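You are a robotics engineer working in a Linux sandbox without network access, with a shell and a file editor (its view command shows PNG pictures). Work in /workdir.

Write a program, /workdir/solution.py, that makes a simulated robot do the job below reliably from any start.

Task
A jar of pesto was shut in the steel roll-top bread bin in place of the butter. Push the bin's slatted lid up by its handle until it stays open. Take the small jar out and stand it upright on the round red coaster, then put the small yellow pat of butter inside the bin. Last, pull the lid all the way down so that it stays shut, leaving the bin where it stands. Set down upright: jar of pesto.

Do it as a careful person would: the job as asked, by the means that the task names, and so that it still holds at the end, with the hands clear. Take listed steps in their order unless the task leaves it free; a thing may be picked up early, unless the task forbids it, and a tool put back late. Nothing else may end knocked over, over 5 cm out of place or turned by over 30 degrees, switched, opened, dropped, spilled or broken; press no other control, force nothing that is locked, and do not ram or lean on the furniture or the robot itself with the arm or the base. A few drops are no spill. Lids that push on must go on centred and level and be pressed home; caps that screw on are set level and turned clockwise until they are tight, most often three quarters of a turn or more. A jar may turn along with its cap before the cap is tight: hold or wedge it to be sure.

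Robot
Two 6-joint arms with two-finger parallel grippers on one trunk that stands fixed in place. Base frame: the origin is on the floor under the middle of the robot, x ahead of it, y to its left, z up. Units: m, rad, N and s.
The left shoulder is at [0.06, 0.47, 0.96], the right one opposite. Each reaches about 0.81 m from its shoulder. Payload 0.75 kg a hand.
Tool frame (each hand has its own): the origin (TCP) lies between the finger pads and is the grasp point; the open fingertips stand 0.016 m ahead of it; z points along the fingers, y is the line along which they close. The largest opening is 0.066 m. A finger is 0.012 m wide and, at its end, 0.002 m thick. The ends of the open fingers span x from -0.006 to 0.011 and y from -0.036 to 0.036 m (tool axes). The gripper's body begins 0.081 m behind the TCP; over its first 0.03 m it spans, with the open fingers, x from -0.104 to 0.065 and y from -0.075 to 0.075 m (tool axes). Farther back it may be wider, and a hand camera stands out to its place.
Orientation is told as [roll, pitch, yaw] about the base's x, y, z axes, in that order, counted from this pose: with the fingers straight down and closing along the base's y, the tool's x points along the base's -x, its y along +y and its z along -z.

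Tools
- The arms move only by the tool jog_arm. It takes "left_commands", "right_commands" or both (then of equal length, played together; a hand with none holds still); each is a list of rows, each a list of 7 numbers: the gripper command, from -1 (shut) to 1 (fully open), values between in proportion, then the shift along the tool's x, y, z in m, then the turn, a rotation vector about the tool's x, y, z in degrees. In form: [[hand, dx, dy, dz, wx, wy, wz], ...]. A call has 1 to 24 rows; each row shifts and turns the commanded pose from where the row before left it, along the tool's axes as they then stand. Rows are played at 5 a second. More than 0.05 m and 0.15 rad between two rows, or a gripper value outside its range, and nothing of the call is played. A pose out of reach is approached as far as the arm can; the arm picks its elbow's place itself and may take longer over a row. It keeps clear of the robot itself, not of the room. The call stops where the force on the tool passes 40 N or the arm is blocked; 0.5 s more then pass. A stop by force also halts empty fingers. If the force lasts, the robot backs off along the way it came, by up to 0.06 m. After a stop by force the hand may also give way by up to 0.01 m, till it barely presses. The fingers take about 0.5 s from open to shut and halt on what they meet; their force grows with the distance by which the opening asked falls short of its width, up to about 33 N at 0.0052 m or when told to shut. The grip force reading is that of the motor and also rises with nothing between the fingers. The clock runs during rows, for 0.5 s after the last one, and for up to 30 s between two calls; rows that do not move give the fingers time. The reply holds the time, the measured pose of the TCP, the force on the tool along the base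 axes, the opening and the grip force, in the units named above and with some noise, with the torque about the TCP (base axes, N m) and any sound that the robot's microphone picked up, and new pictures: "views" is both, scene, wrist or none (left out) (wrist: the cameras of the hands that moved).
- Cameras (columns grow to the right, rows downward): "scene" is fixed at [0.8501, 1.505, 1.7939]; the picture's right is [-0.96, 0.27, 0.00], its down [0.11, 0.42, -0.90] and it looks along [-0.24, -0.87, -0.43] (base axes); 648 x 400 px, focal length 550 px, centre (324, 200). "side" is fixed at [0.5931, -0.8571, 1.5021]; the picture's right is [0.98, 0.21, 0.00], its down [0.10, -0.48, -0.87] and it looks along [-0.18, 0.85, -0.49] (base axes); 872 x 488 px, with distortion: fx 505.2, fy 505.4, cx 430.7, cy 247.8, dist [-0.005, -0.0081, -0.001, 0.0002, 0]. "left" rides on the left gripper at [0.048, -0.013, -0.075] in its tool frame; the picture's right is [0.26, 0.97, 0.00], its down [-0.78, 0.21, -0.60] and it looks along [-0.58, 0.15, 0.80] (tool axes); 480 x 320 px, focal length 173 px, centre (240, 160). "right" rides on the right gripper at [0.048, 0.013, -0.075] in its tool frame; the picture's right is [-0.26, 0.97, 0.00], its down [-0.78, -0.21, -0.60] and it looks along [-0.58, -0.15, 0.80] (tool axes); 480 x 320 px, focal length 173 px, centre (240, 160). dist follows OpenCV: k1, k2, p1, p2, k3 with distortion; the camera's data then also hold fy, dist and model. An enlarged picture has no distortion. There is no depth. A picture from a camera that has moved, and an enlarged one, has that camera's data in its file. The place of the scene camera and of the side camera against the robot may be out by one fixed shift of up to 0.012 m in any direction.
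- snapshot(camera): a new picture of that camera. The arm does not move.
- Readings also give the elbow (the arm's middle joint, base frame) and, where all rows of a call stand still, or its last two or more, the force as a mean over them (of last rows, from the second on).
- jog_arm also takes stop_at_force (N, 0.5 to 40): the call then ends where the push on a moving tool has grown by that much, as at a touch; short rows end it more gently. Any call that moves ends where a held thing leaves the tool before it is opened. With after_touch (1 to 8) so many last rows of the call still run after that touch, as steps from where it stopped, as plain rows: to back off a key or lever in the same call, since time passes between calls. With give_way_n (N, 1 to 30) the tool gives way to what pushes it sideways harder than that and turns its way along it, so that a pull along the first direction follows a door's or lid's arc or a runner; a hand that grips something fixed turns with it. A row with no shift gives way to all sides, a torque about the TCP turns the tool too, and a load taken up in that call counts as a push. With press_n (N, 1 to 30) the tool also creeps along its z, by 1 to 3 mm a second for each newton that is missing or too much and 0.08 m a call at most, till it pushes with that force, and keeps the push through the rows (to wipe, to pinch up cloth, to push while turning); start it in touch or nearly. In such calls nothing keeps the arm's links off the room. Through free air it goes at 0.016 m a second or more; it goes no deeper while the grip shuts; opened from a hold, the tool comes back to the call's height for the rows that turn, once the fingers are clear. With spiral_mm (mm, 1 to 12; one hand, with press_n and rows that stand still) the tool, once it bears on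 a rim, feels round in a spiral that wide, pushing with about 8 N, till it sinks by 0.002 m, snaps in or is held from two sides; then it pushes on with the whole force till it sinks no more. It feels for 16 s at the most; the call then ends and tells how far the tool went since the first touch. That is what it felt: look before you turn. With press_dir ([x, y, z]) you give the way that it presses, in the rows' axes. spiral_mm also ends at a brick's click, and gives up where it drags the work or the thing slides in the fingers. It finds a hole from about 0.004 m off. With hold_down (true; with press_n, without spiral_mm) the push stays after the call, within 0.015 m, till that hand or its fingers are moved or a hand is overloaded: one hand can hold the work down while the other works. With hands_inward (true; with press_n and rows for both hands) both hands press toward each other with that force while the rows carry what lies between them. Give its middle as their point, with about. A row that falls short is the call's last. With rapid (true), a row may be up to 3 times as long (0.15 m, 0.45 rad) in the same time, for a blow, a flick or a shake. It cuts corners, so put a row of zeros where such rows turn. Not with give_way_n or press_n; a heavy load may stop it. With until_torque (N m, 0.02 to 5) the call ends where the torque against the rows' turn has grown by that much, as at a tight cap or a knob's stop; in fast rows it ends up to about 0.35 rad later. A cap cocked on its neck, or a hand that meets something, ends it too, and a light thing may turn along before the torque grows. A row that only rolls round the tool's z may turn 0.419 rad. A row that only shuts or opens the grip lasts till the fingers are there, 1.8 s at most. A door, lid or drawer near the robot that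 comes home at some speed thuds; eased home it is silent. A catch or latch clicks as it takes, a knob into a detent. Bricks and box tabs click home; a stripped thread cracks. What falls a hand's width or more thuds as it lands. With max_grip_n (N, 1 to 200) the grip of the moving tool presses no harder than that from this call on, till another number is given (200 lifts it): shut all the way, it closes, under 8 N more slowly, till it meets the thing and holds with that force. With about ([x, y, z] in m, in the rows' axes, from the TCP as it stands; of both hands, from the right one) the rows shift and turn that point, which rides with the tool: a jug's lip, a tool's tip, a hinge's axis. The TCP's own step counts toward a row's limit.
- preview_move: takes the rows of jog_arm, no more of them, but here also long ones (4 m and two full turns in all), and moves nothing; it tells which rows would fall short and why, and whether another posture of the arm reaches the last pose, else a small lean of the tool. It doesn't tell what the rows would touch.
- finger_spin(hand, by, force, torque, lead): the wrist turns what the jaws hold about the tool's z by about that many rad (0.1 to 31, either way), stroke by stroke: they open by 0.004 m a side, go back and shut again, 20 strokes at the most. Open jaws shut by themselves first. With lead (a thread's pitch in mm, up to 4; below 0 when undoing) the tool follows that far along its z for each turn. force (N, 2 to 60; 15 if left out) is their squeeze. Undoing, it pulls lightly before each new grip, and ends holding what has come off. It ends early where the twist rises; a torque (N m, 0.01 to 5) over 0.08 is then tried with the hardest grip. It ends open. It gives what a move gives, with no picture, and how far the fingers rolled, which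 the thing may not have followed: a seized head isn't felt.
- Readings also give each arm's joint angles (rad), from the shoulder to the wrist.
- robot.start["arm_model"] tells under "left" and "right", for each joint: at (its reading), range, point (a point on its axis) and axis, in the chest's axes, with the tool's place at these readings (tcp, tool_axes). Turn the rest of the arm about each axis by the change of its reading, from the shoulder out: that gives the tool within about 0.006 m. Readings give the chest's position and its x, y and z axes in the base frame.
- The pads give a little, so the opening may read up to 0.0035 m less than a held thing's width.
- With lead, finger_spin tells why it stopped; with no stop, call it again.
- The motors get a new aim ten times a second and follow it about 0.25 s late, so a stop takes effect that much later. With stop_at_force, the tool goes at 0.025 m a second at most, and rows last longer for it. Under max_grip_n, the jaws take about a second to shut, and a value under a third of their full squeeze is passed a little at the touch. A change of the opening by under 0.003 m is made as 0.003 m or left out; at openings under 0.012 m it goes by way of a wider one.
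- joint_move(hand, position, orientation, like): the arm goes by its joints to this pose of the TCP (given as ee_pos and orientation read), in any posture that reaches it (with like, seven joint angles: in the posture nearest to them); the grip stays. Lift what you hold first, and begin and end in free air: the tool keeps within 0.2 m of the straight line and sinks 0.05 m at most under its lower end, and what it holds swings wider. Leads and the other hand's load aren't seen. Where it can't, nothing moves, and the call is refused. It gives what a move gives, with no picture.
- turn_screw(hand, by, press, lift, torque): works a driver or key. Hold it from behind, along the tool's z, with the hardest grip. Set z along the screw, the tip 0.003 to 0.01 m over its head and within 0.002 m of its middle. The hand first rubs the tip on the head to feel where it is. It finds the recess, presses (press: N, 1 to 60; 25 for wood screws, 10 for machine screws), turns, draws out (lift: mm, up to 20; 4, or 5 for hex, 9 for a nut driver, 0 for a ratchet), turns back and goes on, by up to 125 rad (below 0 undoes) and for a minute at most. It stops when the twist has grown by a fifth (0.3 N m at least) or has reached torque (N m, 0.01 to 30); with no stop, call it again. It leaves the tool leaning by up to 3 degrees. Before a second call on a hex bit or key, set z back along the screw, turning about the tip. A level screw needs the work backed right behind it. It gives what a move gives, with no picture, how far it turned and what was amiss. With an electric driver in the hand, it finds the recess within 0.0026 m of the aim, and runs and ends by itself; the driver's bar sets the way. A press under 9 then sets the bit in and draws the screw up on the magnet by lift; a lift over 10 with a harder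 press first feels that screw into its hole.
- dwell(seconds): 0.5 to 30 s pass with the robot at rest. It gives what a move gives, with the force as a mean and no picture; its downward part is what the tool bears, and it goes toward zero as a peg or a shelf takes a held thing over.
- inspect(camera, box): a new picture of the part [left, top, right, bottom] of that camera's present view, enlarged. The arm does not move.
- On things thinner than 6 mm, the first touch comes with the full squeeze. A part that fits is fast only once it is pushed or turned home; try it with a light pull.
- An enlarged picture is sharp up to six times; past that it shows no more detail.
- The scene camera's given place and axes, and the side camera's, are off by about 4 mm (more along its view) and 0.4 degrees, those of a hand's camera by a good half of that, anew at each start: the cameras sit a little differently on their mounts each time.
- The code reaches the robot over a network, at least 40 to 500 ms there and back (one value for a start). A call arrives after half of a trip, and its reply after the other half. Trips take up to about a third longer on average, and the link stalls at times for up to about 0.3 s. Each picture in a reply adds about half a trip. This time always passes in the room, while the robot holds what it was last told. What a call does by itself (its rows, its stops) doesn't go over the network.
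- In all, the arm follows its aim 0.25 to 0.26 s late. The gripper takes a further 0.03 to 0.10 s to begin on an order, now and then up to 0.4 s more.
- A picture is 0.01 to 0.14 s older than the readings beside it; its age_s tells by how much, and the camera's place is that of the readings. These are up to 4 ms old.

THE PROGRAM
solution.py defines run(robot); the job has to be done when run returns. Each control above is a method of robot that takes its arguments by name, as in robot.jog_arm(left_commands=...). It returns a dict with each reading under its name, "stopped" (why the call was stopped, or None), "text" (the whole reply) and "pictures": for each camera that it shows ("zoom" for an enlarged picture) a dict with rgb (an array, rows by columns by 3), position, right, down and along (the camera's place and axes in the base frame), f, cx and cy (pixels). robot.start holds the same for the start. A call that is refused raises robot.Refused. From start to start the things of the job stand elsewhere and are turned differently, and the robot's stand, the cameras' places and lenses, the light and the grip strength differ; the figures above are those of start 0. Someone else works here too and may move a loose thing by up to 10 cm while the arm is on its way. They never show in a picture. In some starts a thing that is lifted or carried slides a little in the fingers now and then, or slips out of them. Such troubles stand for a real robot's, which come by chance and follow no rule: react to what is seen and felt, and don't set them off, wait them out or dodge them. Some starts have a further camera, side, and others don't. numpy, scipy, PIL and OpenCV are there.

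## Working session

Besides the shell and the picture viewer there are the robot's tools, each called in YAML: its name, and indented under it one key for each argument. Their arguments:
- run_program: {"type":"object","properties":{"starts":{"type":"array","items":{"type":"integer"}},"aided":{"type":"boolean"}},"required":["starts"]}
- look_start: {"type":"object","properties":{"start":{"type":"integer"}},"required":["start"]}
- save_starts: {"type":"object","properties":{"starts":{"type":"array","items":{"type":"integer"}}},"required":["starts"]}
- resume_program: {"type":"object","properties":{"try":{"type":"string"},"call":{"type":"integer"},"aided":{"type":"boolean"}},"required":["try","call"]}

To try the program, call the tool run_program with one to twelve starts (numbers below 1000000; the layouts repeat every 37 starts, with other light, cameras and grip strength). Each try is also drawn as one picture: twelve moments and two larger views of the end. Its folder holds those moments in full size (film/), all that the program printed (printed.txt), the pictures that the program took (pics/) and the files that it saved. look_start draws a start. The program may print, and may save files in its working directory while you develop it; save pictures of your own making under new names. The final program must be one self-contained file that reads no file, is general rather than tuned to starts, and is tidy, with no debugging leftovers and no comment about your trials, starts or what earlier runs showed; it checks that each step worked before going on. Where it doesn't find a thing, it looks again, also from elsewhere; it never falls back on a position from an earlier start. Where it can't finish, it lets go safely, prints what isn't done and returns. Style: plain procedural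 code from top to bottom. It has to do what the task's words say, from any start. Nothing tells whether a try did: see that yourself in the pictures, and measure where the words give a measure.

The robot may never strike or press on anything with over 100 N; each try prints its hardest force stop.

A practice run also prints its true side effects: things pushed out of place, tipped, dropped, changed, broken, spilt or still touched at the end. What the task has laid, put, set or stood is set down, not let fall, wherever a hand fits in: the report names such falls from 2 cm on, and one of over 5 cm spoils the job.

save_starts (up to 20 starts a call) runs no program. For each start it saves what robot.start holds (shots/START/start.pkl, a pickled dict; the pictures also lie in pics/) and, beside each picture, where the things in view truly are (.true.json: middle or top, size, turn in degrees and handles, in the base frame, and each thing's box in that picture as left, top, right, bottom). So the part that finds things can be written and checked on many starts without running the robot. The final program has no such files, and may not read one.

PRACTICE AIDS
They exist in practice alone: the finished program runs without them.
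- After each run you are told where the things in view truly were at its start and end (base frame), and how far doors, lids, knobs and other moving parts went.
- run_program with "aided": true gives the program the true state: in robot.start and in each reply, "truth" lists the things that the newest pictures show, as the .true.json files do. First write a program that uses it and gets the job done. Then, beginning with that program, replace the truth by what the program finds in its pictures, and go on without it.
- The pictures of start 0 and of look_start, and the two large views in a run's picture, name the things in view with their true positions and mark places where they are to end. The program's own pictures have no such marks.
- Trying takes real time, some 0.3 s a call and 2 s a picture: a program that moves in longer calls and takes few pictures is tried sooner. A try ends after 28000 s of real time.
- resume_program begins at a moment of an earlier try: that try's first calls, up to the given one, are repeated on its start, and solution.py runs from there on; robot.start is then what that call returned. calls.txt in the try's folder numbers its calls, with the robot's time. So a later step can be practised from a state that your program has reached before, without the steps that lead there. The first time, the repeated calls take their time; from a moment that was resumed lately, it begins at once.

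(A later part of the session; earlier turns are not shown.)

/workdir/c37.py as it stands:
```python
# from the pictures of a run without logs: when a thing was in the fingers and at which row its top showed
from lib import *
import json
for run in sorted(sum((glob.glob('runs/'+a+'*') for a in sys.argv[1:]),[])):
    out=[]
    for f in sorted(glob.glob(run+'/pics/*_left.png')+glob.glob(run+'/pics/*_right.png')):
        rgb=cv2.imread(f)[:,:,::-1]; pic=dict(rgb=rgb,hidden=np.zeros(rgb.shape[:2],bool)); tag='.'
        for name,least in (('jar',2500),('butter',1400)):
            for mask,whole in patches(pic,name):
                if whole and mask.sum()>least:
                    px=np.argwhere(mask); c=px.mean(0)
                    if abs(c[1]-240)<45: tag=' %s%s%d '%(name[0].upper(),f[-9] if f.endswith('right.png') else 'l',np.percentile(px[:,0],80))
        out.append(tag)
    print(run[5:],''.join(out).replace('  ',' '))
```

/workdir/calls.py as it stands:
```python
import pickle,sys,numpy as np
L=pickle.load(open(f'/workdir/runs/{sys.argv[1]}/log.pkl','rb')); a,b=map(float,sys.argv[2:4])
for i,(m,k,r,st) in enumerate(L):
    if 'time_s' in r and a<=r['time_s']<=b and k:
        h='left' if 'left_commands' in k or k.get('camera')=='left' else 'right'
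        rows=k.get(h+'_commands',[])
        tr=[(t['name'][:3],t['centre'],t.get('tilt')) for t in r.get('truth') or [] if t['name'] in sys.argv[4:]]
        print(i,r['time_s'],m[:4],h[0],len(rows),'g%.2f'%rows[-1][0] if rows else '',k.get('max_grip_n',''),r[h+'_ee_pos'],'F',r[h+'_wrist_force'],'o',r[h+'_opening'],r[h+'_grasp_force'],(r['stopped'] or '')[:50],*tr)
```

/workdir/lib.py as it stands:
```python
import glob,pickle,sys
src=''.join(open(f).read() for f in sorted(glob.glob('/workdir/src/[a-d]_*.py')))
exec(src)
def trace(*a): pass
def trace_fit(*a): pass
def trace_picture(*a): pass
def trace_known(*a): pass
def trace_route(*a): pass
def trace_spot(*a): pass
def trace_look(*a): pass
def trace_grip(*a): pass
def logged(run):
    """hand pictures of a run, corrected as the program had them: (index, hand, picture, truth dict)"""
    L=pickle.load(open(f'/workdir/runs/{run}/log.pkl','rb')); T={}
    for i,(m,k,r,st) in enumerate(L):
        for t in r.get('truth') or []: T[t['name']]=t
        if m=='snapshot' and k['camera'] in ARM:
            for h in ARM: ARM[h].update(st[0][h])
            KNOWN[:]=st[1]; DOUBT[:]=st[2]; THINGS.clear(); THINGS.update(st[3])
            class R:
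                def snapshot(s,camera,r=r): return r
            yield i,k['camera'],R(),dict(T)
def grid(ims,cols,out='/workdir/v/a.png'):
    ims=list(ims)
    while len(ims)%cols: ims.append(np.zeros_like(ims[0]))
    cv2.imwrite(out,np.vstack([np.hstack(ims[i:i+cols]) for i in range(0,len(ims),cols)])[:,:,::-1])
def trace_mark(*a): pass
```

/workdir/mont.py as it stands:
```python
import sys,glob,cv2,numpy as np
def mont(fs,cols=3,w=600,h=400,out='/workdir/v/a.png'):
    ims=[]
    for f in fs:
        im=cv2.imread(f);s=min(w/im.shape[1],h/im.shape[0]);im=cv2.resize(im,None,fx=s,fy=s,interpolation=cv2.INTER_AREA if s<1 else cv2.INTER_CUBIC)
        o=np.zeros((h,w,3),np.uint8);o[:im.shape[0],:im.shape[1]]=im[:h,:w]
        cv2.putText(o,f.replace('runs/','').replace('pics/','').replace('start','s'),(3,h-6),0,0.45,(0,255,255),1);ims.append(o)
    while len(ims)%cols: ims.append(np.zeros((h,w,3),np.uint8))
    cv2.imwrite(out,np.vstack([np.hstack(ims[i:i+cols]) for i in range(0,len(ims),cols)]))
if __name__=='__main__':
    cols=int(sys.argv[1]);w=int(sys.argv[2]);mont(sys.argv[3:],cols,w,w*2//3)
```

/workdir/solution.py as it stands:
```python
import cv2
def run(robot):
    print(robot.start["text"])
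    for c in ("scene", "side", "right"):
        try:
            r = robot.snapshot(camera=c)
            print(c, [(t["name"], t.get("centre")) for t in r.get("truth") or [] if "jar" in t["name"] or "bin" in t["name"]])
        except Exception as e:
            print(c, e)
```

resume_program:
  try: "032_start264"
  call: 64
  aided: true

```text
start 264: the program ran to its end; ended at 151 s after 3 calls; force stops 0; side effects: pesto jar01 is still touched; picture: runs/034_start264/film.png
truly, at the start (base frame, m): bread bin lid middle [0.523, 0.15, 0.992], turned to -0.0 degrees (shut 0.0, open 105.0); jar of pesto middle [0.56, 0.08, 0.951], turned -90.0 degrees; cork coaster middle [0.527, -0.154, 0.912], turned -33.0 degrees; butter pat middle [0.631, -0.35, 0.917], turned -77.0 degrees; pasta roller gap dial middle [0.602, -0.711, 0.985], turned to 0.0 degrees (shut 0.0, open 120.0)
truly, at the end (base frame, m): bread bin lid middle [0.575, 0.149, 1.138], turned to 102.2 degrees (shut 0.0, open 105.0); jar of pesto middle [0.5, 0.032, 0.963], turned -87.0 degrees; cork coaster middle [0.527, -0.154, 0.912], turned -33.0 degrees; butter pat middle [0.631, -0.35, 0.917], turned -77.0 degrees; bread bin top [0.605, 0.149, 0.916], turned -90.0 degrees; bread bin middle [0.606, 0.149, 0.973], turned -90.0 degrees; lettuce heart middle [0.787, 0.01, 0.935], turned -91.0 degrees; spring scale needle middle [0.8, 0.14, 0.969], turned to -0.0 degrees (shut 0.0, open 320.0); walnut middle [0.802, 0.234, 0.923], turned -37.0 degrees; spring scale middle [0.858, 0.13, 0.985], turned -90.0 degrees; spring scale pan middle [0.86, 0.13, 1.089], slid to -0.0 (shut -0.002, open 0.022); salad spinner basket middle [0.875, -0.15, 0.955], turned to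 0.0 degrees (shut 0.0, open 360.0); salad spinner middle [0.875, -0.15, 0.968], turned -90.0 degrees; walnut middle [0.829, 0.286, 0.924], turned 32.0 degrees; salad spinner lid middle [0.873, -0.15, 1.033], turned to -0.0 degrees (shut 0.0, open 100.0); baking top drawer middle [0.726, 0.348, 0.783], slid to 0.0 (shut 0.0, open 0.377)
truly, parts that move: bread bin lid turns from 0 (shut) to 105 (open) degrees: -0 at the start, -0 to 102.3 on the way, 102.2 at the end; pasta roller gap dial turns from 0 (shut) to 120 (open) degrees: 0 at the start, 0 to 0 on the way, 0 at the end; spring scale needle turns from 0 (shut) to 320 (open) degrees: -0 at the start, -0 to -0 on the way, -0 at the end; nut cracker lever turns from 0 (shut) to 80 (open) degrees: -0 at the start, -0 to -0 on the way, -0 at the end; baking top drawer slides from 0 (shut) to 377 (open) mm: 0 at the start, 0 to 0 on the way, 0 at the end; spring scale pan slides from -2 (shut) to 22 (open) mm: -0 at the start, -0 to -0 on the way, -0 at the end; nut cracker ram slides from 0 (shut) to 35 (open) mm: -0 at the start, -0 to -0 on the way, -0 at the end; baking second drawer slides from 0 (shut) to 377 (open) mm: 0 at the start, 0 to 0 on the way, 0 at the end
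taken
scene [('bread bin lid', [0.575, 0.149, 1.138]), ('jar of pesto', [0.5, 0.032, 0.963]), ('bread bin', None), ('bread bin', [0.606, 0.149, 0.973])]
side [('bread bin lid', [0.575, 0.149, 1.138]), ('jar of pesto', [0.5, 0.032, 0.963]), ('bread bin', None), ('bread bin', [0.606, 0.149, 0.973])]
right [('bread bin lid', [0.575, 0.149, 1.138]), ('jar of pesto', [0.5, 0.032, 0.963]), ('bread bin', None), ('bread bin', [0.606, 0.149, 0.973])]
```

```bash
cd /workdir && cp old/final_v2.py solution.py && python3 - <<'E'
import json,numpy as np
C=np.array([[-0.26,0.97,0],[-0.78,-0.21,-0.6],[-0.58,-0.15,0.8]]).T
for n in ('077','080','082','086'):
    j=json.load(open(f'runs/032_start264/pics/{n}_right.json'))
    A=np.array([j['right'],j['down'],j['along']]).T@np.linalg.inv(C)
    p=np.array(j['position'])-A@[0.048,0.013,-0.075]
    print(n,np.round(p,4),np.round(A[:,2],2))
E
grep -n "lost\|left the tool\|stopped" runs/0{12,13,14,15,16,17,18}_*/trace.txt | grep -v FAULT | cut -c1-190 | head -30
```

```text
077 [0.5295 0.0566 0.9572] [ 0.74  0.38 -0.55]
080 [0.5265 0.0573 0.9598] [ 0.74  0.37 -0.56]
082 [0.508  0.0252 0.968 ] [ 0.65  0.43 -0.62]
086 [ 0.4792 -0.0123  0.9726] [ 0.5   0.55 -0.67]
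runs/012_start29/trace.txt:152:[325] stopped left stopped in row 12 (left hand): the held thing left the tool; the commanded pose is now the measured one
runs/012_start3/trace.txt:47:[102] stopped left stopped in row 7 (left hand): the held thing left the tool; the commanded pose is now the measured one
runs/012_start3/trace.txt:49:[102] !lost
runs/013_start49/trace.txt:67:[138] stopped left stopped in row 4 (left hand): the force on the tool passed its limit at 40 N (the readings are from after the stop); the commanded pose is no
runs/013_start49/trace.txt:69:[139] stopped left stopped in row 3 (left hand): the force on the tool passed its limit at 40 N (the readings are from after the stop); the commanded pose is no
runs/013_start49/trace.txt:71:[141] stopped left stopped in row 3 (left hand): the force on the tool passed its limit at 40 N (the readings are from after the stop); the commanded pose is no
runs/013_start60/trace.txt:76:[150] stopped right stopped in row 8 (right hand): the held thing left the tool; the commanded pose is now the measured one
runs/014_start60/trace.txt:66:[148] !lost 0.0444 [ True] [ 0.011 -0.296  0.09 ]
runs/014_start60/trace.txt:68:[153] stopped right short
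runs/014_start60/trace.txt:145:[257] !lost 0.0492 [ True] [ 0.076 -0.269  0.047]
runs/014_start76/trace.txt:64:[141] stopped right stopped in row 8 (right hand): the held thing left the tool; the commanded pose is now the measured one
runs/014_start76/trace.txt:66:[141] !lost 0.0 False [-0.137 -0.176  0.137]
runs/014_start85/trace.txt:82:[208] stopped left stopped in row 5 (left hand): the held thing left the tool; the commanded pose is now the measured onegrep: runs/015_*/trace.txt: No such file or directory
grep: runs/017_*/trace.txt: No such file or directory
```

```bash
cd /workdir && python3 - <<'E'
import glob
from mont import mont
def P(r): return sorted(glob.glob(f'runs/{r}/pics/*_left.png')+glob.glob(f'runs/{r}/pics/*_right.png'))
a,b,c=P('032_start269'),P('032_start267'),P('032_start266')
mont([a[i] for i in (14,16,17,18,19,23,26,27,30,32,36,37,38,41)]+[b[i] for i in (13,15,16,19,22,25,26)]+[c[i] for i in (22,23,24)],6,256,171)
E
```

```text
(no output)
```

View /workdir/v/a.png

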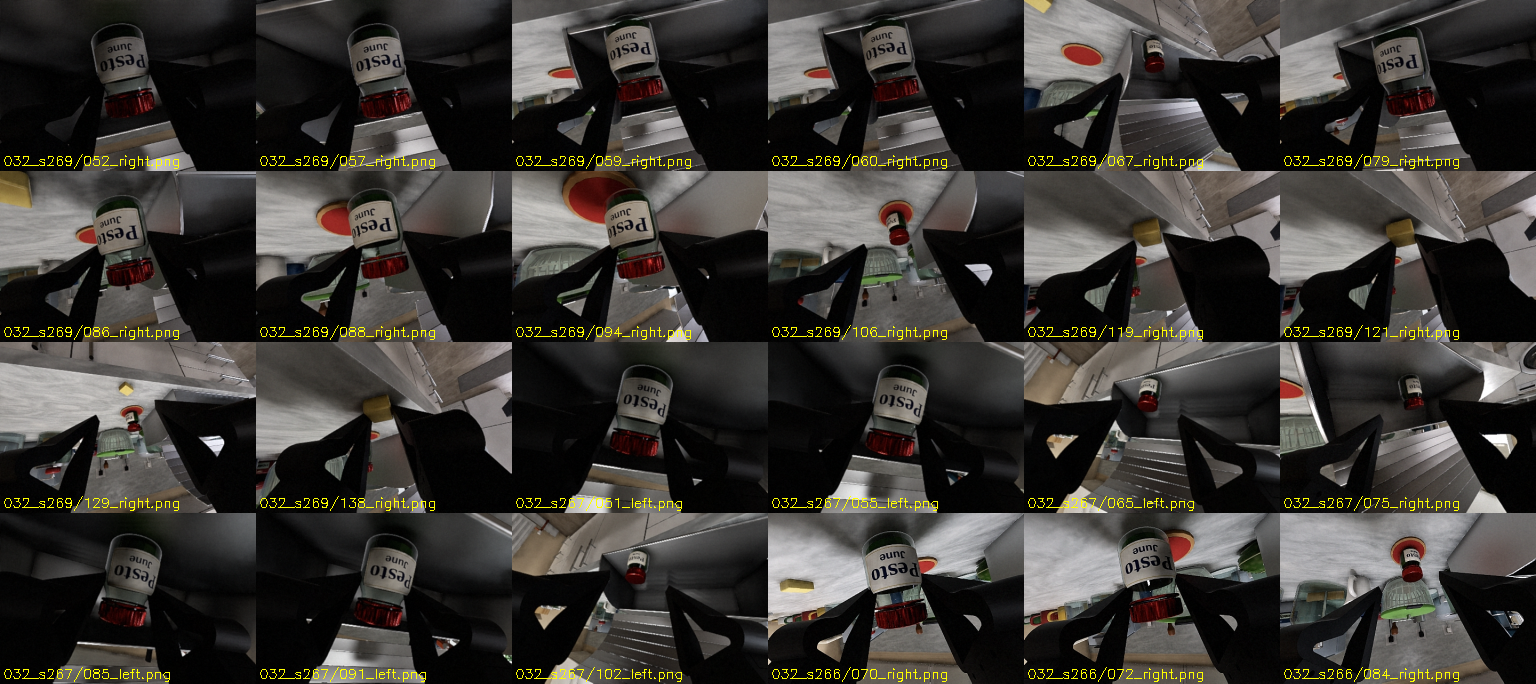

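```bash
cd /workdir && for r in 023_start230 023_start60 023_start76 021_start230 022_start230; do echo "== $r"; grep "lost\|stopped\|sound" runs/$r/trace.txt | cut -c1-150; done; echo; echo "== 012/3"; python3 calls.py 012_start3 92 112 "jar of pesto" | cut -c1-200; echo "== 014/85"; python3 calls.py 014_start85 200 216 "jar of pesto" "butter pat" | cut -c1-220; echo "== 013/60"; python3 calls.py 013_start60 140 160 "jar of pesto" | cut -c1-200
```

```text
== 023_start230
== 023_start60
== 023_start76
== 021_start230
== 022_start230

== 012/3
35 93.7 jog_ l 7 g1.00  [0.5635, 0.1218, 0.9571] F [-14.3, 10.3, 1.5] o 0.066 0.0  ('jar', [0.561, 0.129, 0.951], 0)
36 96.5 jog_ l 7 g-1.00 20 [0.5647, 0.1222, 0.9566] F [-9.5, 8.6, 2.8] o 0.0465 19.2  ('jar', [0.562, 0.129, 0.951], 0)
37 98.0 jog_ l 4 g-1.00  [0.5629, 0.1217, 0.9747] F [-0.5, -1.7, -8.3] o 0.0464 19.5  ('jar', [0.56, 0.129, 0.969], 1)
38 102.3 jog_ l 22 g-1.00  [0.4736, 0.0503, 1.0105] F [-1.5, 0.6, 2.0] o 0.0 1.4 stopped in row 7 (left hand): the held thing left  ('jar', [0.498, 0.087, 0.951], 0)
39 104.0 jog_ l 3 g1.00 200 [0.4735, 0.0503, 1.0104] F [-1.0, 2.2, -0.8] o 0.066 0.1  ('jar', [0.498, 0.087, 0.951], 0)
40 106.3 jog_ l 8 g1.00  [0.4233, 0.0711, 1.0512] F [10.0, -14.2, -2.1] o 0.066 0.1  ('jar', [0.498, 0.087, 0.951], 0)
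41 107.6 jog_ l 3 g1.00  [0.4222, 0.0711, 1.041] F [3.0, -1.9, 3.9] o 0.066 0.1  ('jar', [0.498, 0.087, 0.951], 0)
42 110.8 jog_ l 12 g1.00  [0.4041, 0.1254, 1.0485] F [-11.1, 10.6, -7.8] o 0.066 0.1  ('jar', [0.498, 0.087, 0.951], 0)
== 014/85
79 202.9 jog_ l 16 g-1.00  [0.4014, 0.2086, 0.9756] F [-1.3, 1.2, 6.3] o 0.0078 5.7  ('jar', [0.464, -0.052, 0.95], 0) ('but', [0.491, 0.098, 0.923], 0)
80 206.4 jog_ l 14 g-1.00  [0.4193, 0.2097, 0.9452] F [-5.8, 6.3, 5.8] o 0.0077 5.8  ('jar', [0.464, -0.052, 0.95], 0) ('but', [0.491, 0.099, 0.923], 0)
81 208.4 jog_ l 6 g-1.00  [0.4215, 0.2105, 0.9443] F [-0.1, 0.7, -0.3] o 0.0058 5.7 stopped in row 5 (left hand): the held thing left  ('jar', [0.464, -0.052, 0.95], 0) ('but', [0.491, 0.099, 0.923], 0)
82 209.9 jog_ l 3 g-0.09 200 [0.4215, 0.2113, 0.9433] F [-0.5, 0.5, -2.1] o 0.0298 0.0  ('jar', [0.464, -0.052, 0.95], 0) ('but', [0.491, 0.099, 0.923], 0)
83 212.3 jog_ l 8 g-0.09  [0.3607, 0.2194, 0.9619] F [7.4, -10.9, -8.6] o 0.0298 0.0  ('jar', [0.464, -0.052, 0.95], 0) ('but', [0.491, 0.099, 0.923], 0)
84 213.8 jog_ l 3 g1.00 200 [0.3604, 0.2198, 0.9623] F [6.5, -10.5, -7.1] o 0.0656 0.0  ('jar', [0.464, -0.052, 0.95], 0) ('but', [0.491, 0.099, 0.923], 0)
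== 013/60
59 140.2 jog_ r 3 g1.00  [0.4675, -0.1315, 0.9761] F [-10.5, -7.4, 0.4] o 0.066 0.0  ('jar', [0.479, -0.098, 0.945], 0)
60 142.3 jog_ r 7 g1.00  [0.4788, -0.097, 0.9473] F [-13.1, -9.5, 1.3] o 0.066 0.1  ('jar', [0.479, -0.098, 0.945], 0)
61 145.1 jog_ r 7 g-1.00 20 [0.4807, -0.0965, 0.9485] F [-10.1, -8.4, 1.0] o 0.0488 19.3  ('jar', [0.478, -0.098, 0.945], 0)
62 146.5 jog_ r 4 g-1.00  [0.4796, -0.0978, 0.9646] F [-0.6, 1.2, -10.5] o 0.0488 18.5  ('jar', [0.477, -0.099, 0.961], 1)
63 150.1 jog_ r 8 g-1.00  [0.5729, -0.0995, 0.987] F [1.0, -0.6, 2.2] o 0.0412 19.3 stopped in row 8 (right hand): the held thing left ('jar', [0.565, -0.108, 0.95], 0)
64 151.3 jog_ r 3 g-1.00  [0.5753, -0.1025, 0.9876] F [-19.7, -8.8, -3.6] o 0.0412 18.5  ('jar', [0.567, -0.111, 0.95], 0)
65 152.5 jog_ r 3 g-1.00  [0.5765, -0.1025, 0.9869] F [-1.7, -1.3, 4.9] o 0.0412 18.4  ('jar', [0.568, -0.111, 0.95], 0)
66 153.7 jog_ r 3 g-1.00  [0.5773, -0.102, 0.9867] F [1.1, -1.7, 11.7] o 0.0412 19.2  ('jar', [0.569, -0.111, 0.95], 1)
67 155.6 jog_ r 6 g-1.00  [0.4861, -0.1032, 0.9872] F [15.3, 7.8, 5.7] o 0.0412 18.7  ('jar', [0.481, -0.113, 0.95], 2)
68 156.6 jog_ r 2 g-1.00  [0.4837, -0.1025, 0.9867] F [7.7, 2.7, 15.4] o 0.0412 18.7  ('jar', [0.479, -0.112, 0.949], 2)
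69 157.6 jog_ r 2 g-1.00  [0.4818, -0.1014, 0.9858] F [12.2, 0.9, 18.1] o 0.0412 19.2  ('jar', [0.477, -0.111, 0.949], 3)
70 158.6 jog_ r 2 g-1.00  [0.4805, -0.1009, 0.9856] F [6.9, 1.0, 15.9] o 0.0412 19.3  ('jar', [0.476, -0.11, 0.949], 3)grep: runs/021_start230/trace.txt: No such file or directory
grep: runs/022_start230/trace.txt: No such file or directory
```

```bash
cd /workdir && cmp solution.py runs/032_start269/solution.py && echo same && grep -n -i "open(\|pickle\|truth\|trace\|debug\|import " solution.py
```

```text
same
2:import cv2
3:import numpy as np
4:from scipy.ndimage import gaussian_filter1d, map_coordinates
5:from scipy.optimize import least_squares, minimize
6:from scipy.spatial.transform import Rotation
```

run_program:
  starts: [270,271,272,273,274,275,276,277,278,279]

```text
start 270: the program ran to its end; ended at 261 s after 112 calls; force stops 0; side effects: none; picture: runs/035_start270/film.png
truly, at the start (base frame, m): bread bin lid middle [0.473, 0.2, 0.992], turned to -0.0 degrees (shut 0.0, open 105.0); cork coaster middle [0.474, -0.051, 0.912], turned -94.0 degrees; butter pat middle [0.467, -0.256, 0.917], turned -131.0 degrees; bread bin top [0.555, 0.2, 0.916], turned -90.0 degrees; pasta roller gap dial middle [0.552, -0.661, 0.985], turned to 0.0 degrees (shut 0.0, open 120.0); pasta roller back roller middle [0.568, -0.77, 0.998], turned to 0.0 degrees (shut 0.0, open 360.0); bread bin middle [0.556, 0.2, 0.973], turned -90.0 degrees; pasta roller crank middle [0.551, -0.801, 0.998], turned to 0.0 degrees (shut 0.0, open 360.0)
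truly, at the end (base frame, m): bread bin lid middle [0.474, 0.2, 0.992], turned to -0.0 degrees (shut 0.0, open 105.0); jar of pesto middle [0.472, -0.051, 0.95], turned -82.0 degrees; cork coaster middle [0.475, -0.051, 0.912], turned -95.0 degrees; butter pat middle [0.492, 0.1, 0.923], turned -158.0 degrees; bread bin top [0.556, 0.2, 0.916], turned -90.0 degrees; pasta roller gap dial middle [0.552, -0.661, 0.985], turned to 0.0 degrees (shut 0.0, open 120.0); pasta roller back roller middle [0.568, -0.77, 0.998], turned to 0.0 degrees (shut 0.0, open 360.0); pasta roller crank middle [0.551, -0.801, 0.998], turned to 0.0 degrees (shut 0.0, open 360.0); bread bin middle [0.557, 0.2, 0.973], turned -90.0 degrees
truly, parts that move: bread bin lid turns from 0 (shut) to 105 (open) degrees: -0 at the start, -0 to 101.5 on the way, -0 at the end; pasta roller gap dial turns from 0 (shut) to 120 (open) degrees: 0 at the start, 0 to 0 on the way, 0 at the end; pasta roller back roller turns from 0 (shut) to 360 (open) degrees: 0 at the start, 0 to 0 on the way, 0 at the end; pasta roller crank turns from 0 (shut) to 360 (open) degrees: 0 at the start, 0 to 0 on the way, 0 at the end; baking top drawer slides from 0 (shut) to 377 (open) mm: 0 at the start, 0 to 0 on the way, 0 at the end; spring scale pan slides from -2 (shut) to 22 (open) mm: -0 at the start, -0 to -0 on the way, -0 at the end; nut cracker ram slides from 0 (shut) to 35 (open) mm: -0 at the start, -0 to -0 on the way, -0 at the end; baking second drawer slides from 0 (shut) to 377 (open) mm: 0 at the start, 0 to 0 on the way, 0 at the end
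Done: the jar stands on the coaster, the butter is in the bin and the lid is shut.

start 271: the program ran to its end; ended at 285 s after 134 calls; force stops 0; side effects: none; picture: runs/035_start271/film.png
truly, at the start (base frame, m): bread bin lid middle [0.453, 0.157, 0.992], turned to -0.0 degrees (shut 0.0, open 105.0); jar of pesto middle [0.496, 0.091, 0.951], turned -85.0 degrees; cork coaster middle [0.565, -0.14, 0.912], turned 134.0 degrees; butter pat middle [0.533, -0.261, 0.917], turned 85.0 degrees; pasta roller gap dial middle [0.552, -0.711, 0.985], turned to 0.0 degrees (shut 0.0, open 120.0)
truly, at the end (base frame, m): bread bin lid middle [0.453, 0.158, 0.992], turned to -0.0 degrees (shut 0.0, open 105.0); jar of pesto middle [0.563, -0.143, 0.95], turned -100.0 degrees; cork coaster middle [0.565, -0.14, 0.912], turned 134.0 degrees; butter pat middle [0.475, 0.112, 0.923], turned 128.0 degrees; pasta roller gap dial middle [0.552, -0.711, 0.985], turned to 0.0 degrees (shut 0.0, open 120.0)
truly, parts that move: bread bin lid turns from 0 (shut) to 105 (open) degrees: -0 at the start, -0 to 102.7 on the way, -0 at the end; pasta roller gap dial turns from 0 (shut) to 120 (open) degrees: 0 at the start, 0 to 0 on the way, 0 at the end; spring scale needle turns from 0 (shut) to 320 (open) degrees: -0 at the start, -0 to -0 on the way, -0 at the end; baking top drawer slides from 0 (shut) to 377 (open) mm: 0 at the start, 0 to 0 on the way, 0 at the end; spring scale pan slides from -2 (shut) to 22 (open) mm: -0 at the start, -0 to -0 on the way, -0 at the end; nut cracker lever turns from 0 (shut) to 80 (open) degrees: -0 at the start, -0 to -0 on the way, -0 at the end; nut cracker ram slides from 0 (shut) to 35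 (open) mm: -0 at the start, -0 to -0 on the way, -0 at the end; salad spinner crank turns from 0 (shut) to 360 (open) degrees: -0 at the start, -0 to -0 on the way, -0 at the end
Done: the jar stands on the coaster, the butter is in the bin and the lid is shut.

start 272: the program ran to its end; ended at 272 s after 151 calls; force stops 0; side effects: none; picture: runs/035_start272/film.png
truly, at the start (base frame, m): bread bin lid middle [0.466, 0.012, 0.992], turned to -0.0 degrees (shut 0.0, open 105.0); jar of pesto middle [0.508, -0.055, 0.951], turned -86.0 degrees; cork coaster middle [0.49, -0.251, 0.912], turned -57.0 degrees; butter pat middle [0.641, -0.345, 0.917], turned 59.0 degrees
truly, at the end (base frame, m): bread bin lid middle [0.466, 0.011, 0.992], turned to -0.0 degrees (shut 0.0, open 105.0); jar of pesto middle [0.493, -0.259, 0.95], turned -36.0 degrees; cork coaster middle [0.49, -0.251, 0.912], turned -57.0 degrees; butter pat middle [0.5, -0.044, 0.923], turned 115.0 degrees
truly, parts that move: bread bin lid turns from 0 (shut) to 105 (open) degrees: -0 at the start, -0 to 102.4 on the way, -0 at the end; baking top drawer slides from 0 (shut) to 377 (open) mm: 0 at the start, 0 to 0 on the way, 0 at the end; spring scale pan slides from -2 (shut) to 22 (open) mm: -0 at the start, -0 to -0 on the way, -0 at the end; nut cracker lever turns from 0 (shut) to 80 (open) degrees: -0 at the start, -0 to -0 on the way, -0 at the end; nut cracker ram slides from 0 (shut) to 35 (open) mm: -0 at the start, -0 to -0 on the way, -0 at the end; salad spinner crank turns from 0 (shut) to 360 (open) degrees: -0 at the start, -0 to -0 on the way, -0 at the end; salad spinner lid turns from 0 (shut) to 100 (open) degrees: -0 at the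 start, -0 to -0 on the way, -0 at the end; salad spinner basket turns from 0 (shut) to 360 (open) degrees: 0 at the start, 0 to 0 on the way, 0 at the end
Done: the jar stands on the coaster, the butter is in the bin and the lid is shut.

start 273: the program ran to its end; ended at 239 s after 128 calls; force stops 0; side effects: none; picture: runs/035_start273/film.png
truly, at the start (base frame, m): bread bin lid middle [0.473, 0.15, 0.992], turned to -0.0 degrees (shut 0.0, open 105.0); jar of pesto middle [0.51, 0.08, 0.951], turned -90.0 degrees; cork coaster middle [0.617, -0.217, 0.912], turned 108.0 degrees; butter pat middle [0.637, -0.374, 0.917], turned 35.0 degrees; pasta roller gap dial middle [0.552, -0.711, 0.985], turned to 0.0 degrees (shut 0.0, open 120.0)
truly, at the end (base frame, m): bread bin lid middle [0.474, 0.149, 0.992], turned to -0.0 degrees (shut 0.0, open 105.0); jar of pesto middle [0.618, -0.228, 0.95], turned -53.0 degrees; cork coaster middle [0.617, -0.217, 0.912], turned 108.0 degrees; butter pat middle [0.494, 0.054, 0.923], turned 14.0 degrees; pasta roller gap dial middle [0.552, -0.711, 0.985], turned to 0.0 degrees (shut 0.0, open 120.0)
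truly, parts that move: bread bin lid turns from 0 (shut) to 105 (open) degrees: -0 at the start, -0 to 102.3 on the way, -0 at the end; pasta roller gap dial turns from 0 (shut) to 120 (open) degrees: 0 at the start, 0 to 0 on the way, 0 at the end; spring scale needle turns from 0 (shut) to 320 (open) degrees: -0 at the start, -0 to -0 on the way, -0 at the end; nut cracker lever turns from 0 (shut) to 80 (open) degrees: -0 at the start, -0 to -0 on the way, -0 at the end; baking top drawer slides from 0 (shut) to 377 (open) mm: 0 at the start, 0 to 0 on the way, 0 at the end; spring scale pan slides from -2 (shut) to 22 (open) mm: -0 at the start, -0 to -0 on the way, -0 at the end; nut cracker ram slides from 0 (shut) to 35 (open) mm: -0 at the start, -0 to -0 on the way, -0 at the end; baking second drawer slides from 0 (shut) to 377 (open) mm: 0 at the start, 0 to 0 on the way, 0 at the end
Done: the jar stands on the coaster, the butter is in the bin and the lid is shut.

start 274: the program ran to its end; ended at 252 s after 133 calls; force stops 0; side effects: none; picture: runs/035_start274/film.png
truly, at the start (base frame, m): bread bin lid middle [0.46, 0.049, 0.992], turned to -0.0 degrees (shut 0.0, open 105.0); cork coaster middle [0.638, -0.239, 0.912], turned -176.0 degrees; butter pat middle [0.501, -0.341, 0.917], turned 78.0 degrees
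truly, at the end (base frame, m): bread bin lid middle [0.459, 0.047, 0.992], turned to 0.1 degrees (shut 0.0, open 105.0); jar of pesto middle [0.638, -0.238, 0.95], turned -97.0 degrees; cork coaster middle [0.639, -0.239, 0.912], turned -176.0 degrees; butter pat middle [0.502, -0.013, 0.923], turned 108.0 degrees
truly, parts that move: bread bin lid turns from 0 (shut) to 105 (open) degrees: -0 at the start, -0 to 103.3 on the way, 0.1 at the end; spring scale needle turns from 0 (shut) to 320 (open) degrees: -0 at the start, -0 to -0 on the way, -0 at the end; nut cracker lever turns from 0 (shut) to 80 (open) degrees: -0 at the start, -0 to -0 on the way, -0 at the end; baking top drawer slides from 0 (shut) to 377 (open) mm: 0 at the start, 0 to 0 on the way, 0 at the end; spring scale pan slides from -2 (shut) to 22 (open) mm: -0 at the start, -0 to -0 on the way, -0 at the end; nut cracker ram slides from 0 (shut) to 35 (open) mm: -0 at the start, -0 to -0 on the way, -0 at the end; baking second drawer slides from 0 (shut) to 377 (open) mm: 0 at the start, 0 to 0 on the way, 0 at the end; salad spinner crank turns from 0 (shut) to 360 (open) degrees: -0 at the start, -0 to -0 on the way, -0 at the end
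Done: the jar stands on the coaster, the butter is in the bin and the lid is shut.

start 275: the program ran to its end; ended at 260 s after 112 calls; force stops 0; side effects: none; picture: runs/035_start275/film.png
truly, at the start (base frame, m): bread bin lid middle [0.46, 0.057, 0.992], turned to -0.0 degrees (shut 0.0, open 105.0); cork coaster middle [0.506, -0.2, 0.912], turned -7.0 degrees; butter pat middle [0.473, -0.295, 0.917], turned -136.0 degrees
truly, at the end (base frame, m): bread bin lid middle [0.461, 0.057, 0.992], turned to -0.0 degrees (shut 0.0, open 105.0); jar of pesto middle [0.508, -0.199, 0.95], turned -94.0 degrees; cork coaster middle [0.506, -0.2, 0.912], turned -7.0 degrees; butter pat middle [0.488, 0.015, 0.923], turned -148.0 degrees
truly, parts that move: bread bin lid turns from 0 (shut) to 105 (open) degrees: -0 at the start, -0 to 103.3 on the way, -0 at the end; spring scale needle turns from 0 (shut) to 320 (open) degrees: -0 at the start, -0 to -0 on the way, -0 at the end; baking top drawer slides from 0 (shut) to 377 (open) mm: 0 at the start, 0 to 0 on the way, 0 at the end; spring scale pan slides from -2 (shut) to 22 (open) mm: -0 at the start, -0 to -0 on the way, -0 at the end; baking second drawer slides from 0 (shut) to 377 (open) mm: 0 at the start, 0 to 0 on the way, 0 at the end; nut cracker ram slides from 0 (shut) to 35 (open) mm: -0 at the start, -0 to -0 on the way, -0 at the end; nut cracker lever turns from 0 (shut) to 80 (open) degrees: -0 at the start, -0 to -0 on the way, -0 at the end; salad spinner lid turns from 0 (shut) to 100 (open) degrees: -0 at the start, -0 to -0 on the way, -0 at the end
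Done: the jar stands on the coaster, the butter is in the bin and the lid is shut.

start 276: the program ran to its end; ended at 314 s after 163 calls; force stops 0; side effects: none; picture: runs/035_start276/film.png
truly, at the start (base frame, m): bread bin lid middle [0.473, 0.2, 0.992], turned to -0.0 degrees (shut 0.0, open 105.0); jar of pesto middle [0.51, 0.13, 0.951], turned -90.0 degrees; cork coaster middle [0.532, -0.148, 0.912], turned -167.0 degrees; butter pat middle [0.628, -0.174, 0.917], turned -154.0 degrees; pasta roller gap dial middle [0.552, -0.661, 0.985], turned to 0.0 degrees (shut 0.0, open 120.0); pasta roller back roller middle [0.568, -0.77, 0.998], turned to 0.0 degrees (shut 0.0, open 360.0); bread bin middle [0.556, 0.2, 0.973], turned -90.0 degrees; pasta roller crank middle [0.551, -0.801, 0.998], turned to 0.0 degrees (shut 0.0, open 360.0)
truly, at the end (base frame, m): bread bin lid middle [0.473, 0.198, 0.992], turned to -0.0 degrees (shut 0.0, open 105.0); jar of pesto middle [0.528, -0.147, 0.95], turned -110.0 degrees; cork coaster middle [0.532, -0.148, 0.912], turned -167.0 degrees; butter pat middle [0.483, 0.096, 0.923], turned -163.0 degrees; pasta roller gap dial middle [0.552, -0.661, 0.985], turned to 0.0 degrees (shut 0.0, open 120.0); pasta roller back roller middle [0.568, -0.77, 0.998], turned to 0.0 degrees (shut 0.0, open 360.0); pasta roller crank middle [0.551, -0.801, 0.998], turned to 0.0 degrees (shut 0.0, open 360.0); bread bin middle [0.556, 0.199, 0.973], turned -90.0 degrees
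truly, parts that move: bread bin lid turns from 0 (shut) to 105 (open) degrees: -0 at the start, -0 to 101.6 on the way, -0 at the end; pasta roller gap dial turns from 0 (shut) to 120 (open) degrees: 0 at the start, 0 to 0 on the way, 0 at the end; pasta roller back roller turns from 0 (shut) to 360 (open) degrees: 0 at the start, 0 to 0 on the way, 0 at the end; pasta roller crank turns from 0 (shut) to 360 (open) degrees: 0 at the start, 0 to 0 on the way, 0 at the end; spring scale needle turns from 0 (shut) to 320 (open) degrees: -0 at the start, -0 to -0 on the way, -0 at the end; baking top drawer slides from 0 (shut) to 377 (open) mm: 0 at the start, 0 to 0 on the way, 0 at the end; spring scale pan slides from -2 (shut) to 22 (open) mm: -0 at the start, -0 to -0 on the way, -0 at the end; nut cracker ram slides from 0 (shut) to 35 (open) mm: -0 at the start, -0 to -0 on the way, -0 at the end
Done: the jar stands on the coaster, the butter is in the bin and the lid is shut.

start 277: the program ran to its end; ended at 276 s after 121 calls; force stops 0; side effects: none; picture: runs/035_start277/film.png
truly, at the start (base frame, m): bread bin lid middle [0.473, 0.15, 0.992], turned to -0.0 degrees (shut 0.0, open 105.0); jar of pesto middle [0.51, 0.08, 0.951], turned -90.0 degrees; cork coaster middle [0.579, -0.12, 0.912], turned -173.0 degrees; butter pat middle [0.555, -0.333, 0.917], turned 98.0 degrees; pasta roller gap dial middle [0.552, -0.711, 0.985], turned to 0.0 degrees (shut 0.0, open 120.0)
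truly, at the end (base frame, m): bread bin lid middle [0.476, 0.147, 0.992], turned to -0.0 degrees (shut 0.0, open 105.0); jar of pesto middle [0.583, -0.111, 0.95], turned -36.0 degrees; cork coaster middle [0.579, -0.119, 0.912], turned -173.0 degrees; butter pat middle [0.49, 0.086, 0.923], turned 117.0 degrees; pasta roller gap dial middle [0.552, -0.711, 0.985], turned to 0.0 degrees (shut 0.0, open 120.0)
truly, parts that move: bread bin lid turns from 0 (shut) to 105 (open) degrees: -0 at the start, -0 to 103.3 on the way, -0 at the end; pasta roller gap dial turns from 0 (shut) to 120 (open) degrees: 0 at the start, 0 to 0 on the way, 0 at the end; nut cracker lever turns from 0 (shut) to 80 (open) degrees: -0 at the start, -0 to -0 on the way, -0 at the end; spring scale pan slides from -2 (shut) to 22 (open) mm: -0 at the start, -0 to -0 on the way, -0 at the end; baking top drawer slides from 0 (shut) to 377 (open) mm: 0 at the start, 0 to 0 on the way, 0 at the end; nut cracker ram slides from 0 (shut) to 35 (open) mm: -0 at the start, -0 to -0 on the way, -0 at the end; baking second drawer slides from 0 (shut) to 377 (open) mm: 0 at the start, 0 to 0 on the way, 0 at the end; salad spinner crank turns from 0 (shut) to 360 (open) degrees: -0 at the start, -0 to -0 on the way, -0 at the end
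Done: the jar stands on the coaster, the butter is in the bin and the lid is shut.

start 278: the program ran to its end; ended at 402 s after 173 calls; force stops 0; side effects: none; picture: runs/035_start278/film.png
truly, at the start (base frame, m): bread bin lid middle [0.473, 0.2, 0.992], turned to -0.0 degrees (shut 0.0, open 105.0); jar of pesto middle [0.51, 0.13, 0.951], turned -90.0 degrees; cork coaster middle [0.572, -0.154, 0.912], turned 99.0 degrees; butter pat middle [0.607, -0.283, 0.917], turned -85.0 degrees; pasta roller gap dial middle [0.552, -0.661, 0.985], turned to 0.0 degrees (shut 0.0, open 120.0); pasta roller back roller middle [0.568, -0.77, 0.998], turned to 0.0 degrees (shut 0.0, open 360.0); bread bin middle [0.556, 0.2, 0.973], turned -90.0 degrees; pasta roller crank middle [0.551, -0.801, 0.998], turned to 0.0 degrees (shut 0.0, open 360.0)
truly, at the end (base frame, m): bread bin lid middle [0.474, 0.198, 0.992], turned to -0.0 degrees (shut 0.0, open 105.0); jar of pesto middle [0.57, -0.151, 0.95], turned -110.0 degrees; cork coaster middle [0.572, -0.154, 0.912], turned 99.0 degrees; butter pat middle [0.502, 0.15, 0.923], turned -18.0 degrees; pasta roller gap dial middle [0.552, -0.661, 0.985], turned to 0.0 degrees (shut 0.0, open 120.0); pasta roller back roller middle [0.568, -0.77, 0.998], turned to 0.0 degrees (shut 0.0, open 360.0); pasta roller crank middle [0.551, -0.801, 0.998], turned to 0.0 degrees (shut 0.0, open 360.0); bread bin middle [0.557, 0.199, 0.973], turned -90.0 degrees
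truly, parts that move: bread bin lid turns from 0 (shut) to 105 (open) degrees: -0 at the start, -0 to 102.2 on the way, -0 at the end; pasta roller gap dial turns from 0 (shut) to 120 (open) degrees: 0 at the start, 0 to 0 on the way, 0 at the end; pasta roller back roller turns from 0 (shut) to 360 (open) degrees: 0 at the start, 0 to 0 on the way, 0 at the end; pasta roller crank turns from 0 (shut) to 360 (open) degrees: 0 at the start, 0 to 0 on the way, 0 at the end; nut cracker lever turns from 0 (shut) to 80 (open) degrees: -0 at the start, -0 to -0 on the way, -0 at the end; baking top drawer slides from 0 (shut) to 377 (open) mm: 0 at the start, 0 to 0 on the way, 0 at the end; spring scale pan slides from -2 (shut) to 22 (open) mm: -0 at the start, -0 to -0 on the way, -0 at the end; nut cracker ram slides from 0 (shut) to 35 (open) mm: -0 at the start, -0 to -0 on the way, -0 at the end
Done: the jar stands on the coaster, the butter is in the bin and the lid is shut.

start 279: the program ran to its end; ended at 314 s after 168 calls; force stops 0; side effects: none; picture: runs/035_start279/film.png
truly, at the start (base frame, m): bread bin lid middle [0.473, 0.05, 0.992], turned to -0.0 degrees (shut 0.0, open 105.0); jar of pesto middle [0.51, -0.02, 0.951], turned -90.0 degrees; cork coaster middle [0.535, -0.31, 0.912], turned -68.0 degrees; butter pat middle [0.651, -0.32, 0.917], turned 156.0 degrees
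truly, at the end (base frame, m): bread bin lid middle [0.473, 0.048, 0.992], turned to -0.0 degrees (shut 0.0, open 105.0); jar of pesto middle [0.539, -0.308, 0.95], turned -109.0 degrees; cork coaster middle [0.537, -0.309, 0.912], turned -69.0 degrees; butter pat middle [0.506, 0.01, 0.923], turned 114.0 degrees
truly, parts that move: bread bin lid turns from 0 (shut) to 105 (open) degrees: -0 at the start, -0 to 102.3 on the way, -0 at the end; spring scale needle turns from 0 (shut) to 320 (open) degrees: -0 at the start, -0 to -0 on the way, -0 at the end; nut cracker lever turns from 0 (shut) to 80 (open) degrees: -0 at the start, -0 to -0 on the way, -0 at the end; baking top drawer slides from 0 (shut) to 377 (open) mm: 0 at the start, 0 to 0 on the way, 0 at the end; spring scale pan slides from -2 (shut) to 22 (open) mm: -0 at the start, -0 to -0 on the way, -0 at the end; nut cracker ram slides from 0 (shut) to 35 (open) mm: -0 at the start, -0 to -0 on the way, -0 at the end; baking second drawer slides from 0 (shut) to 377 (open) mm: 0 at the start, 0 to 0 on the way, 0 at the end; salad spinner crank turns from 0 (shut) to 360 (open) degrees: -0 at the start, -0 to -0 on the way, -0 at the end
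Done: the jar stands on the coaster, the butter is in the bin and the lid is shut.
```

```bash
cd /workdir; OMP_NUM_THREADS=1 python3 c37.py 035; cmp solution.py runs/035_start279/solution.py && echo same
```

```text
035_start270 ............... Jl202 . Jl202 Jl201 Jl201 .... Br132 Br132 Br132 Br132 Br132 Br133 Br133 ....
035_start271 .............. Jr213 .. Jr212 Jr212 Jr211 Jr211 Jr211 Jr212 Jr212 ...... Br134 Br134 Br134 Br134 Br134 Br135 Br134 Br134 Br136 Br135 Br134 Br42 ....
035_start272 .............. Jr208 Jr208 Jr163 ..... Jr212 Jr212 Jr210 Jr210 Jr210 Jr210 Jr210 ....... Br138 Br137 Br137 Br137 Br137 Br137 Br137 Br138 Br138 Br139 Br138 Br138 ....
035_start273 ............... Jr215 Jr214 Jr214 Jr213 Br116 Jr213 Jr214 Jr213 Jr213 Jr213 .... Br131 Br130 Br130 Br129 Br129 Br130 Br132 Br130 Br128 Br128 Br129 Br122 ....
035_start274 .............. Jr201 Jr201 Jr201 Jr201 Jr199 Jr200 Jr188 Jr188 Jr188 Jr188 Jr189 Jr189 Jr189 Jr189 .... Br133 Br133 Br132 Br132 Br132 Br131 Br131 Br132 Br133 Br131 Br131 ....
035_start275 .............. Jr196 Jr196 Jr196 Jr196 Jr196 Jr196 Jr196 .... Br133 Br133 Br140 Br133 Br133 Br135 Br135 Br134 .. Bl310 .
035_start276 ............. Jl205 Jl204 Jl204 ..... Jr209 Jr208 Jr208 Jr208 Jr197 Jr197 Jr197 Jr197 Jr197 .... Br142 Br140 Br143 Br141 Br142 Br142 Br142 ... Br134 Br134 Br135 Br136 Br135 ....
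035_start277 ................... Br103 . Jr156 ..... Br137 Br137 Br137 Br137 Br137 Br137 Br138 Br138 Br139 Br136 .. Bl311 .
035_start278 ............... Jl204 Jl203 Jl202 Jl201 Jl201 ....... Jr211 Jr211 Jr212 Jr212 Jr212 .... Br138 Br138 Br138 Br138 Br138 Br139 Br138 Br138 Br138 Br138 ... Bl132 Bl136 Bl136 Bl135 ....
035_start279 ..... Bl311 . Bl310 ...... Jr208 Jr207 Jr178 Jr178 .... Jr205 Jr204 ...... Jr203 Jr204 Jr203 Jr203 Jr204 Jr192 Jr192 . Jr36 . Br31 Jr38 .. Br136 Br136 Br138 Br137 Br136 Br136 Br136 Br136 Br136 Br136 Br136 .. Bl313 Bl307 
same
```

View /workdir/runs/035_start279/film.png

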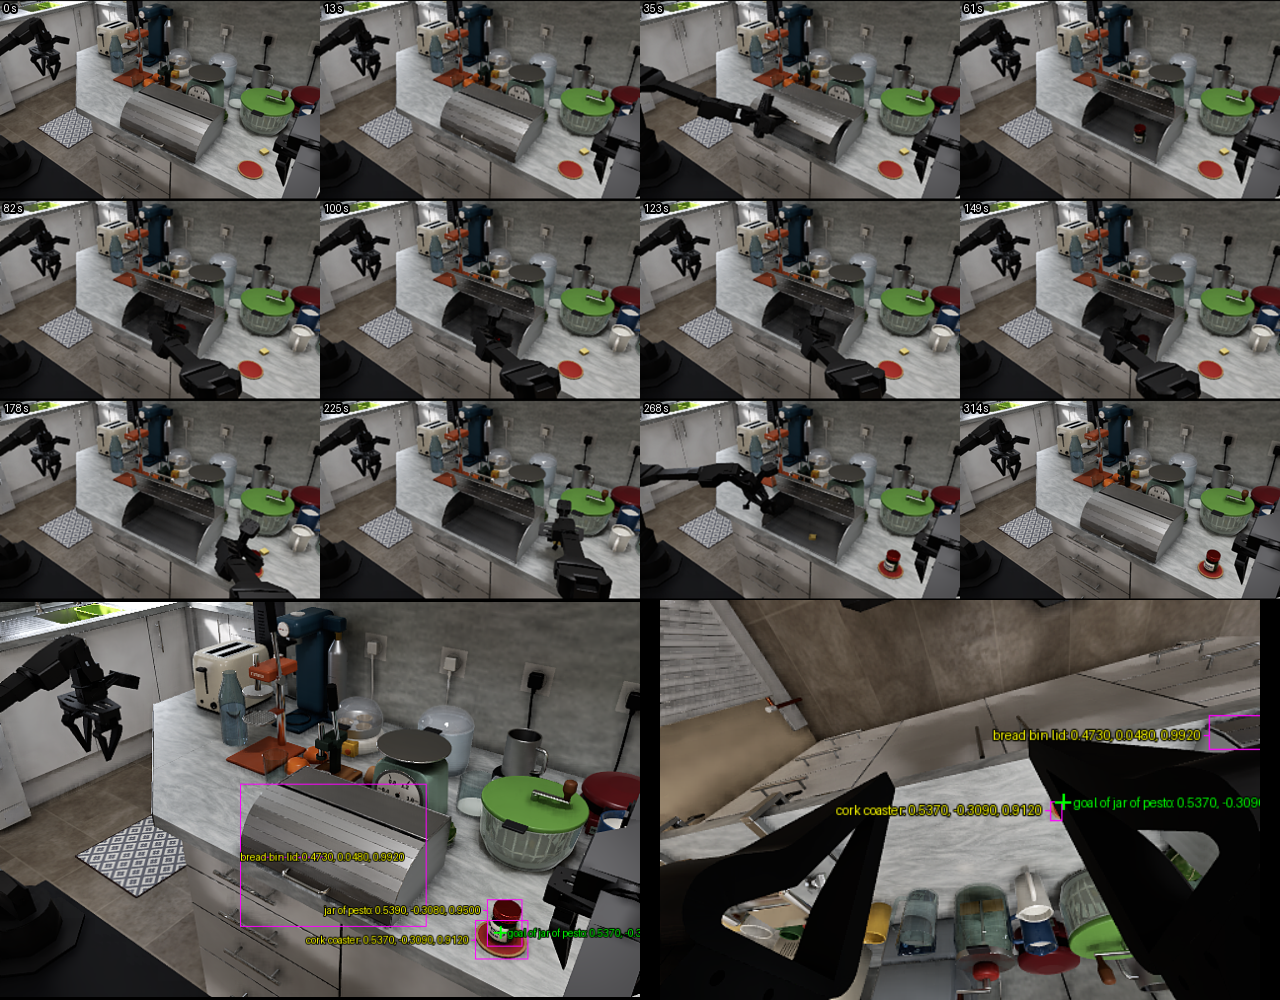

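```bash
cd /workdir && python3 - <<'E'
import glob
from mont import mont
def P(r): return sorted(glob.glob(f'runs/{r}/pics/*_left.png')+glob.glob(f'runs/{r}/pics/*_right.png'))
a,b=P('035_start277'),P('035_start272')
mont(a[13:25]+b[15:21],6,256,171)
E
```

```text
(no output)
```

View /workdir/v/a.png

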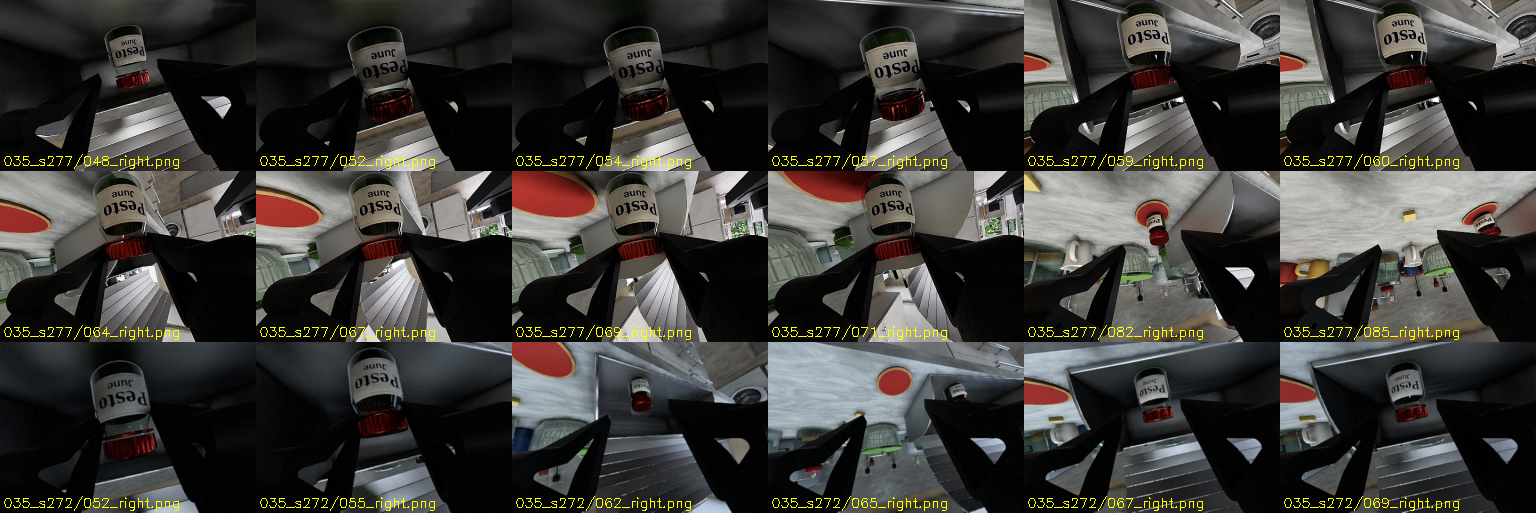

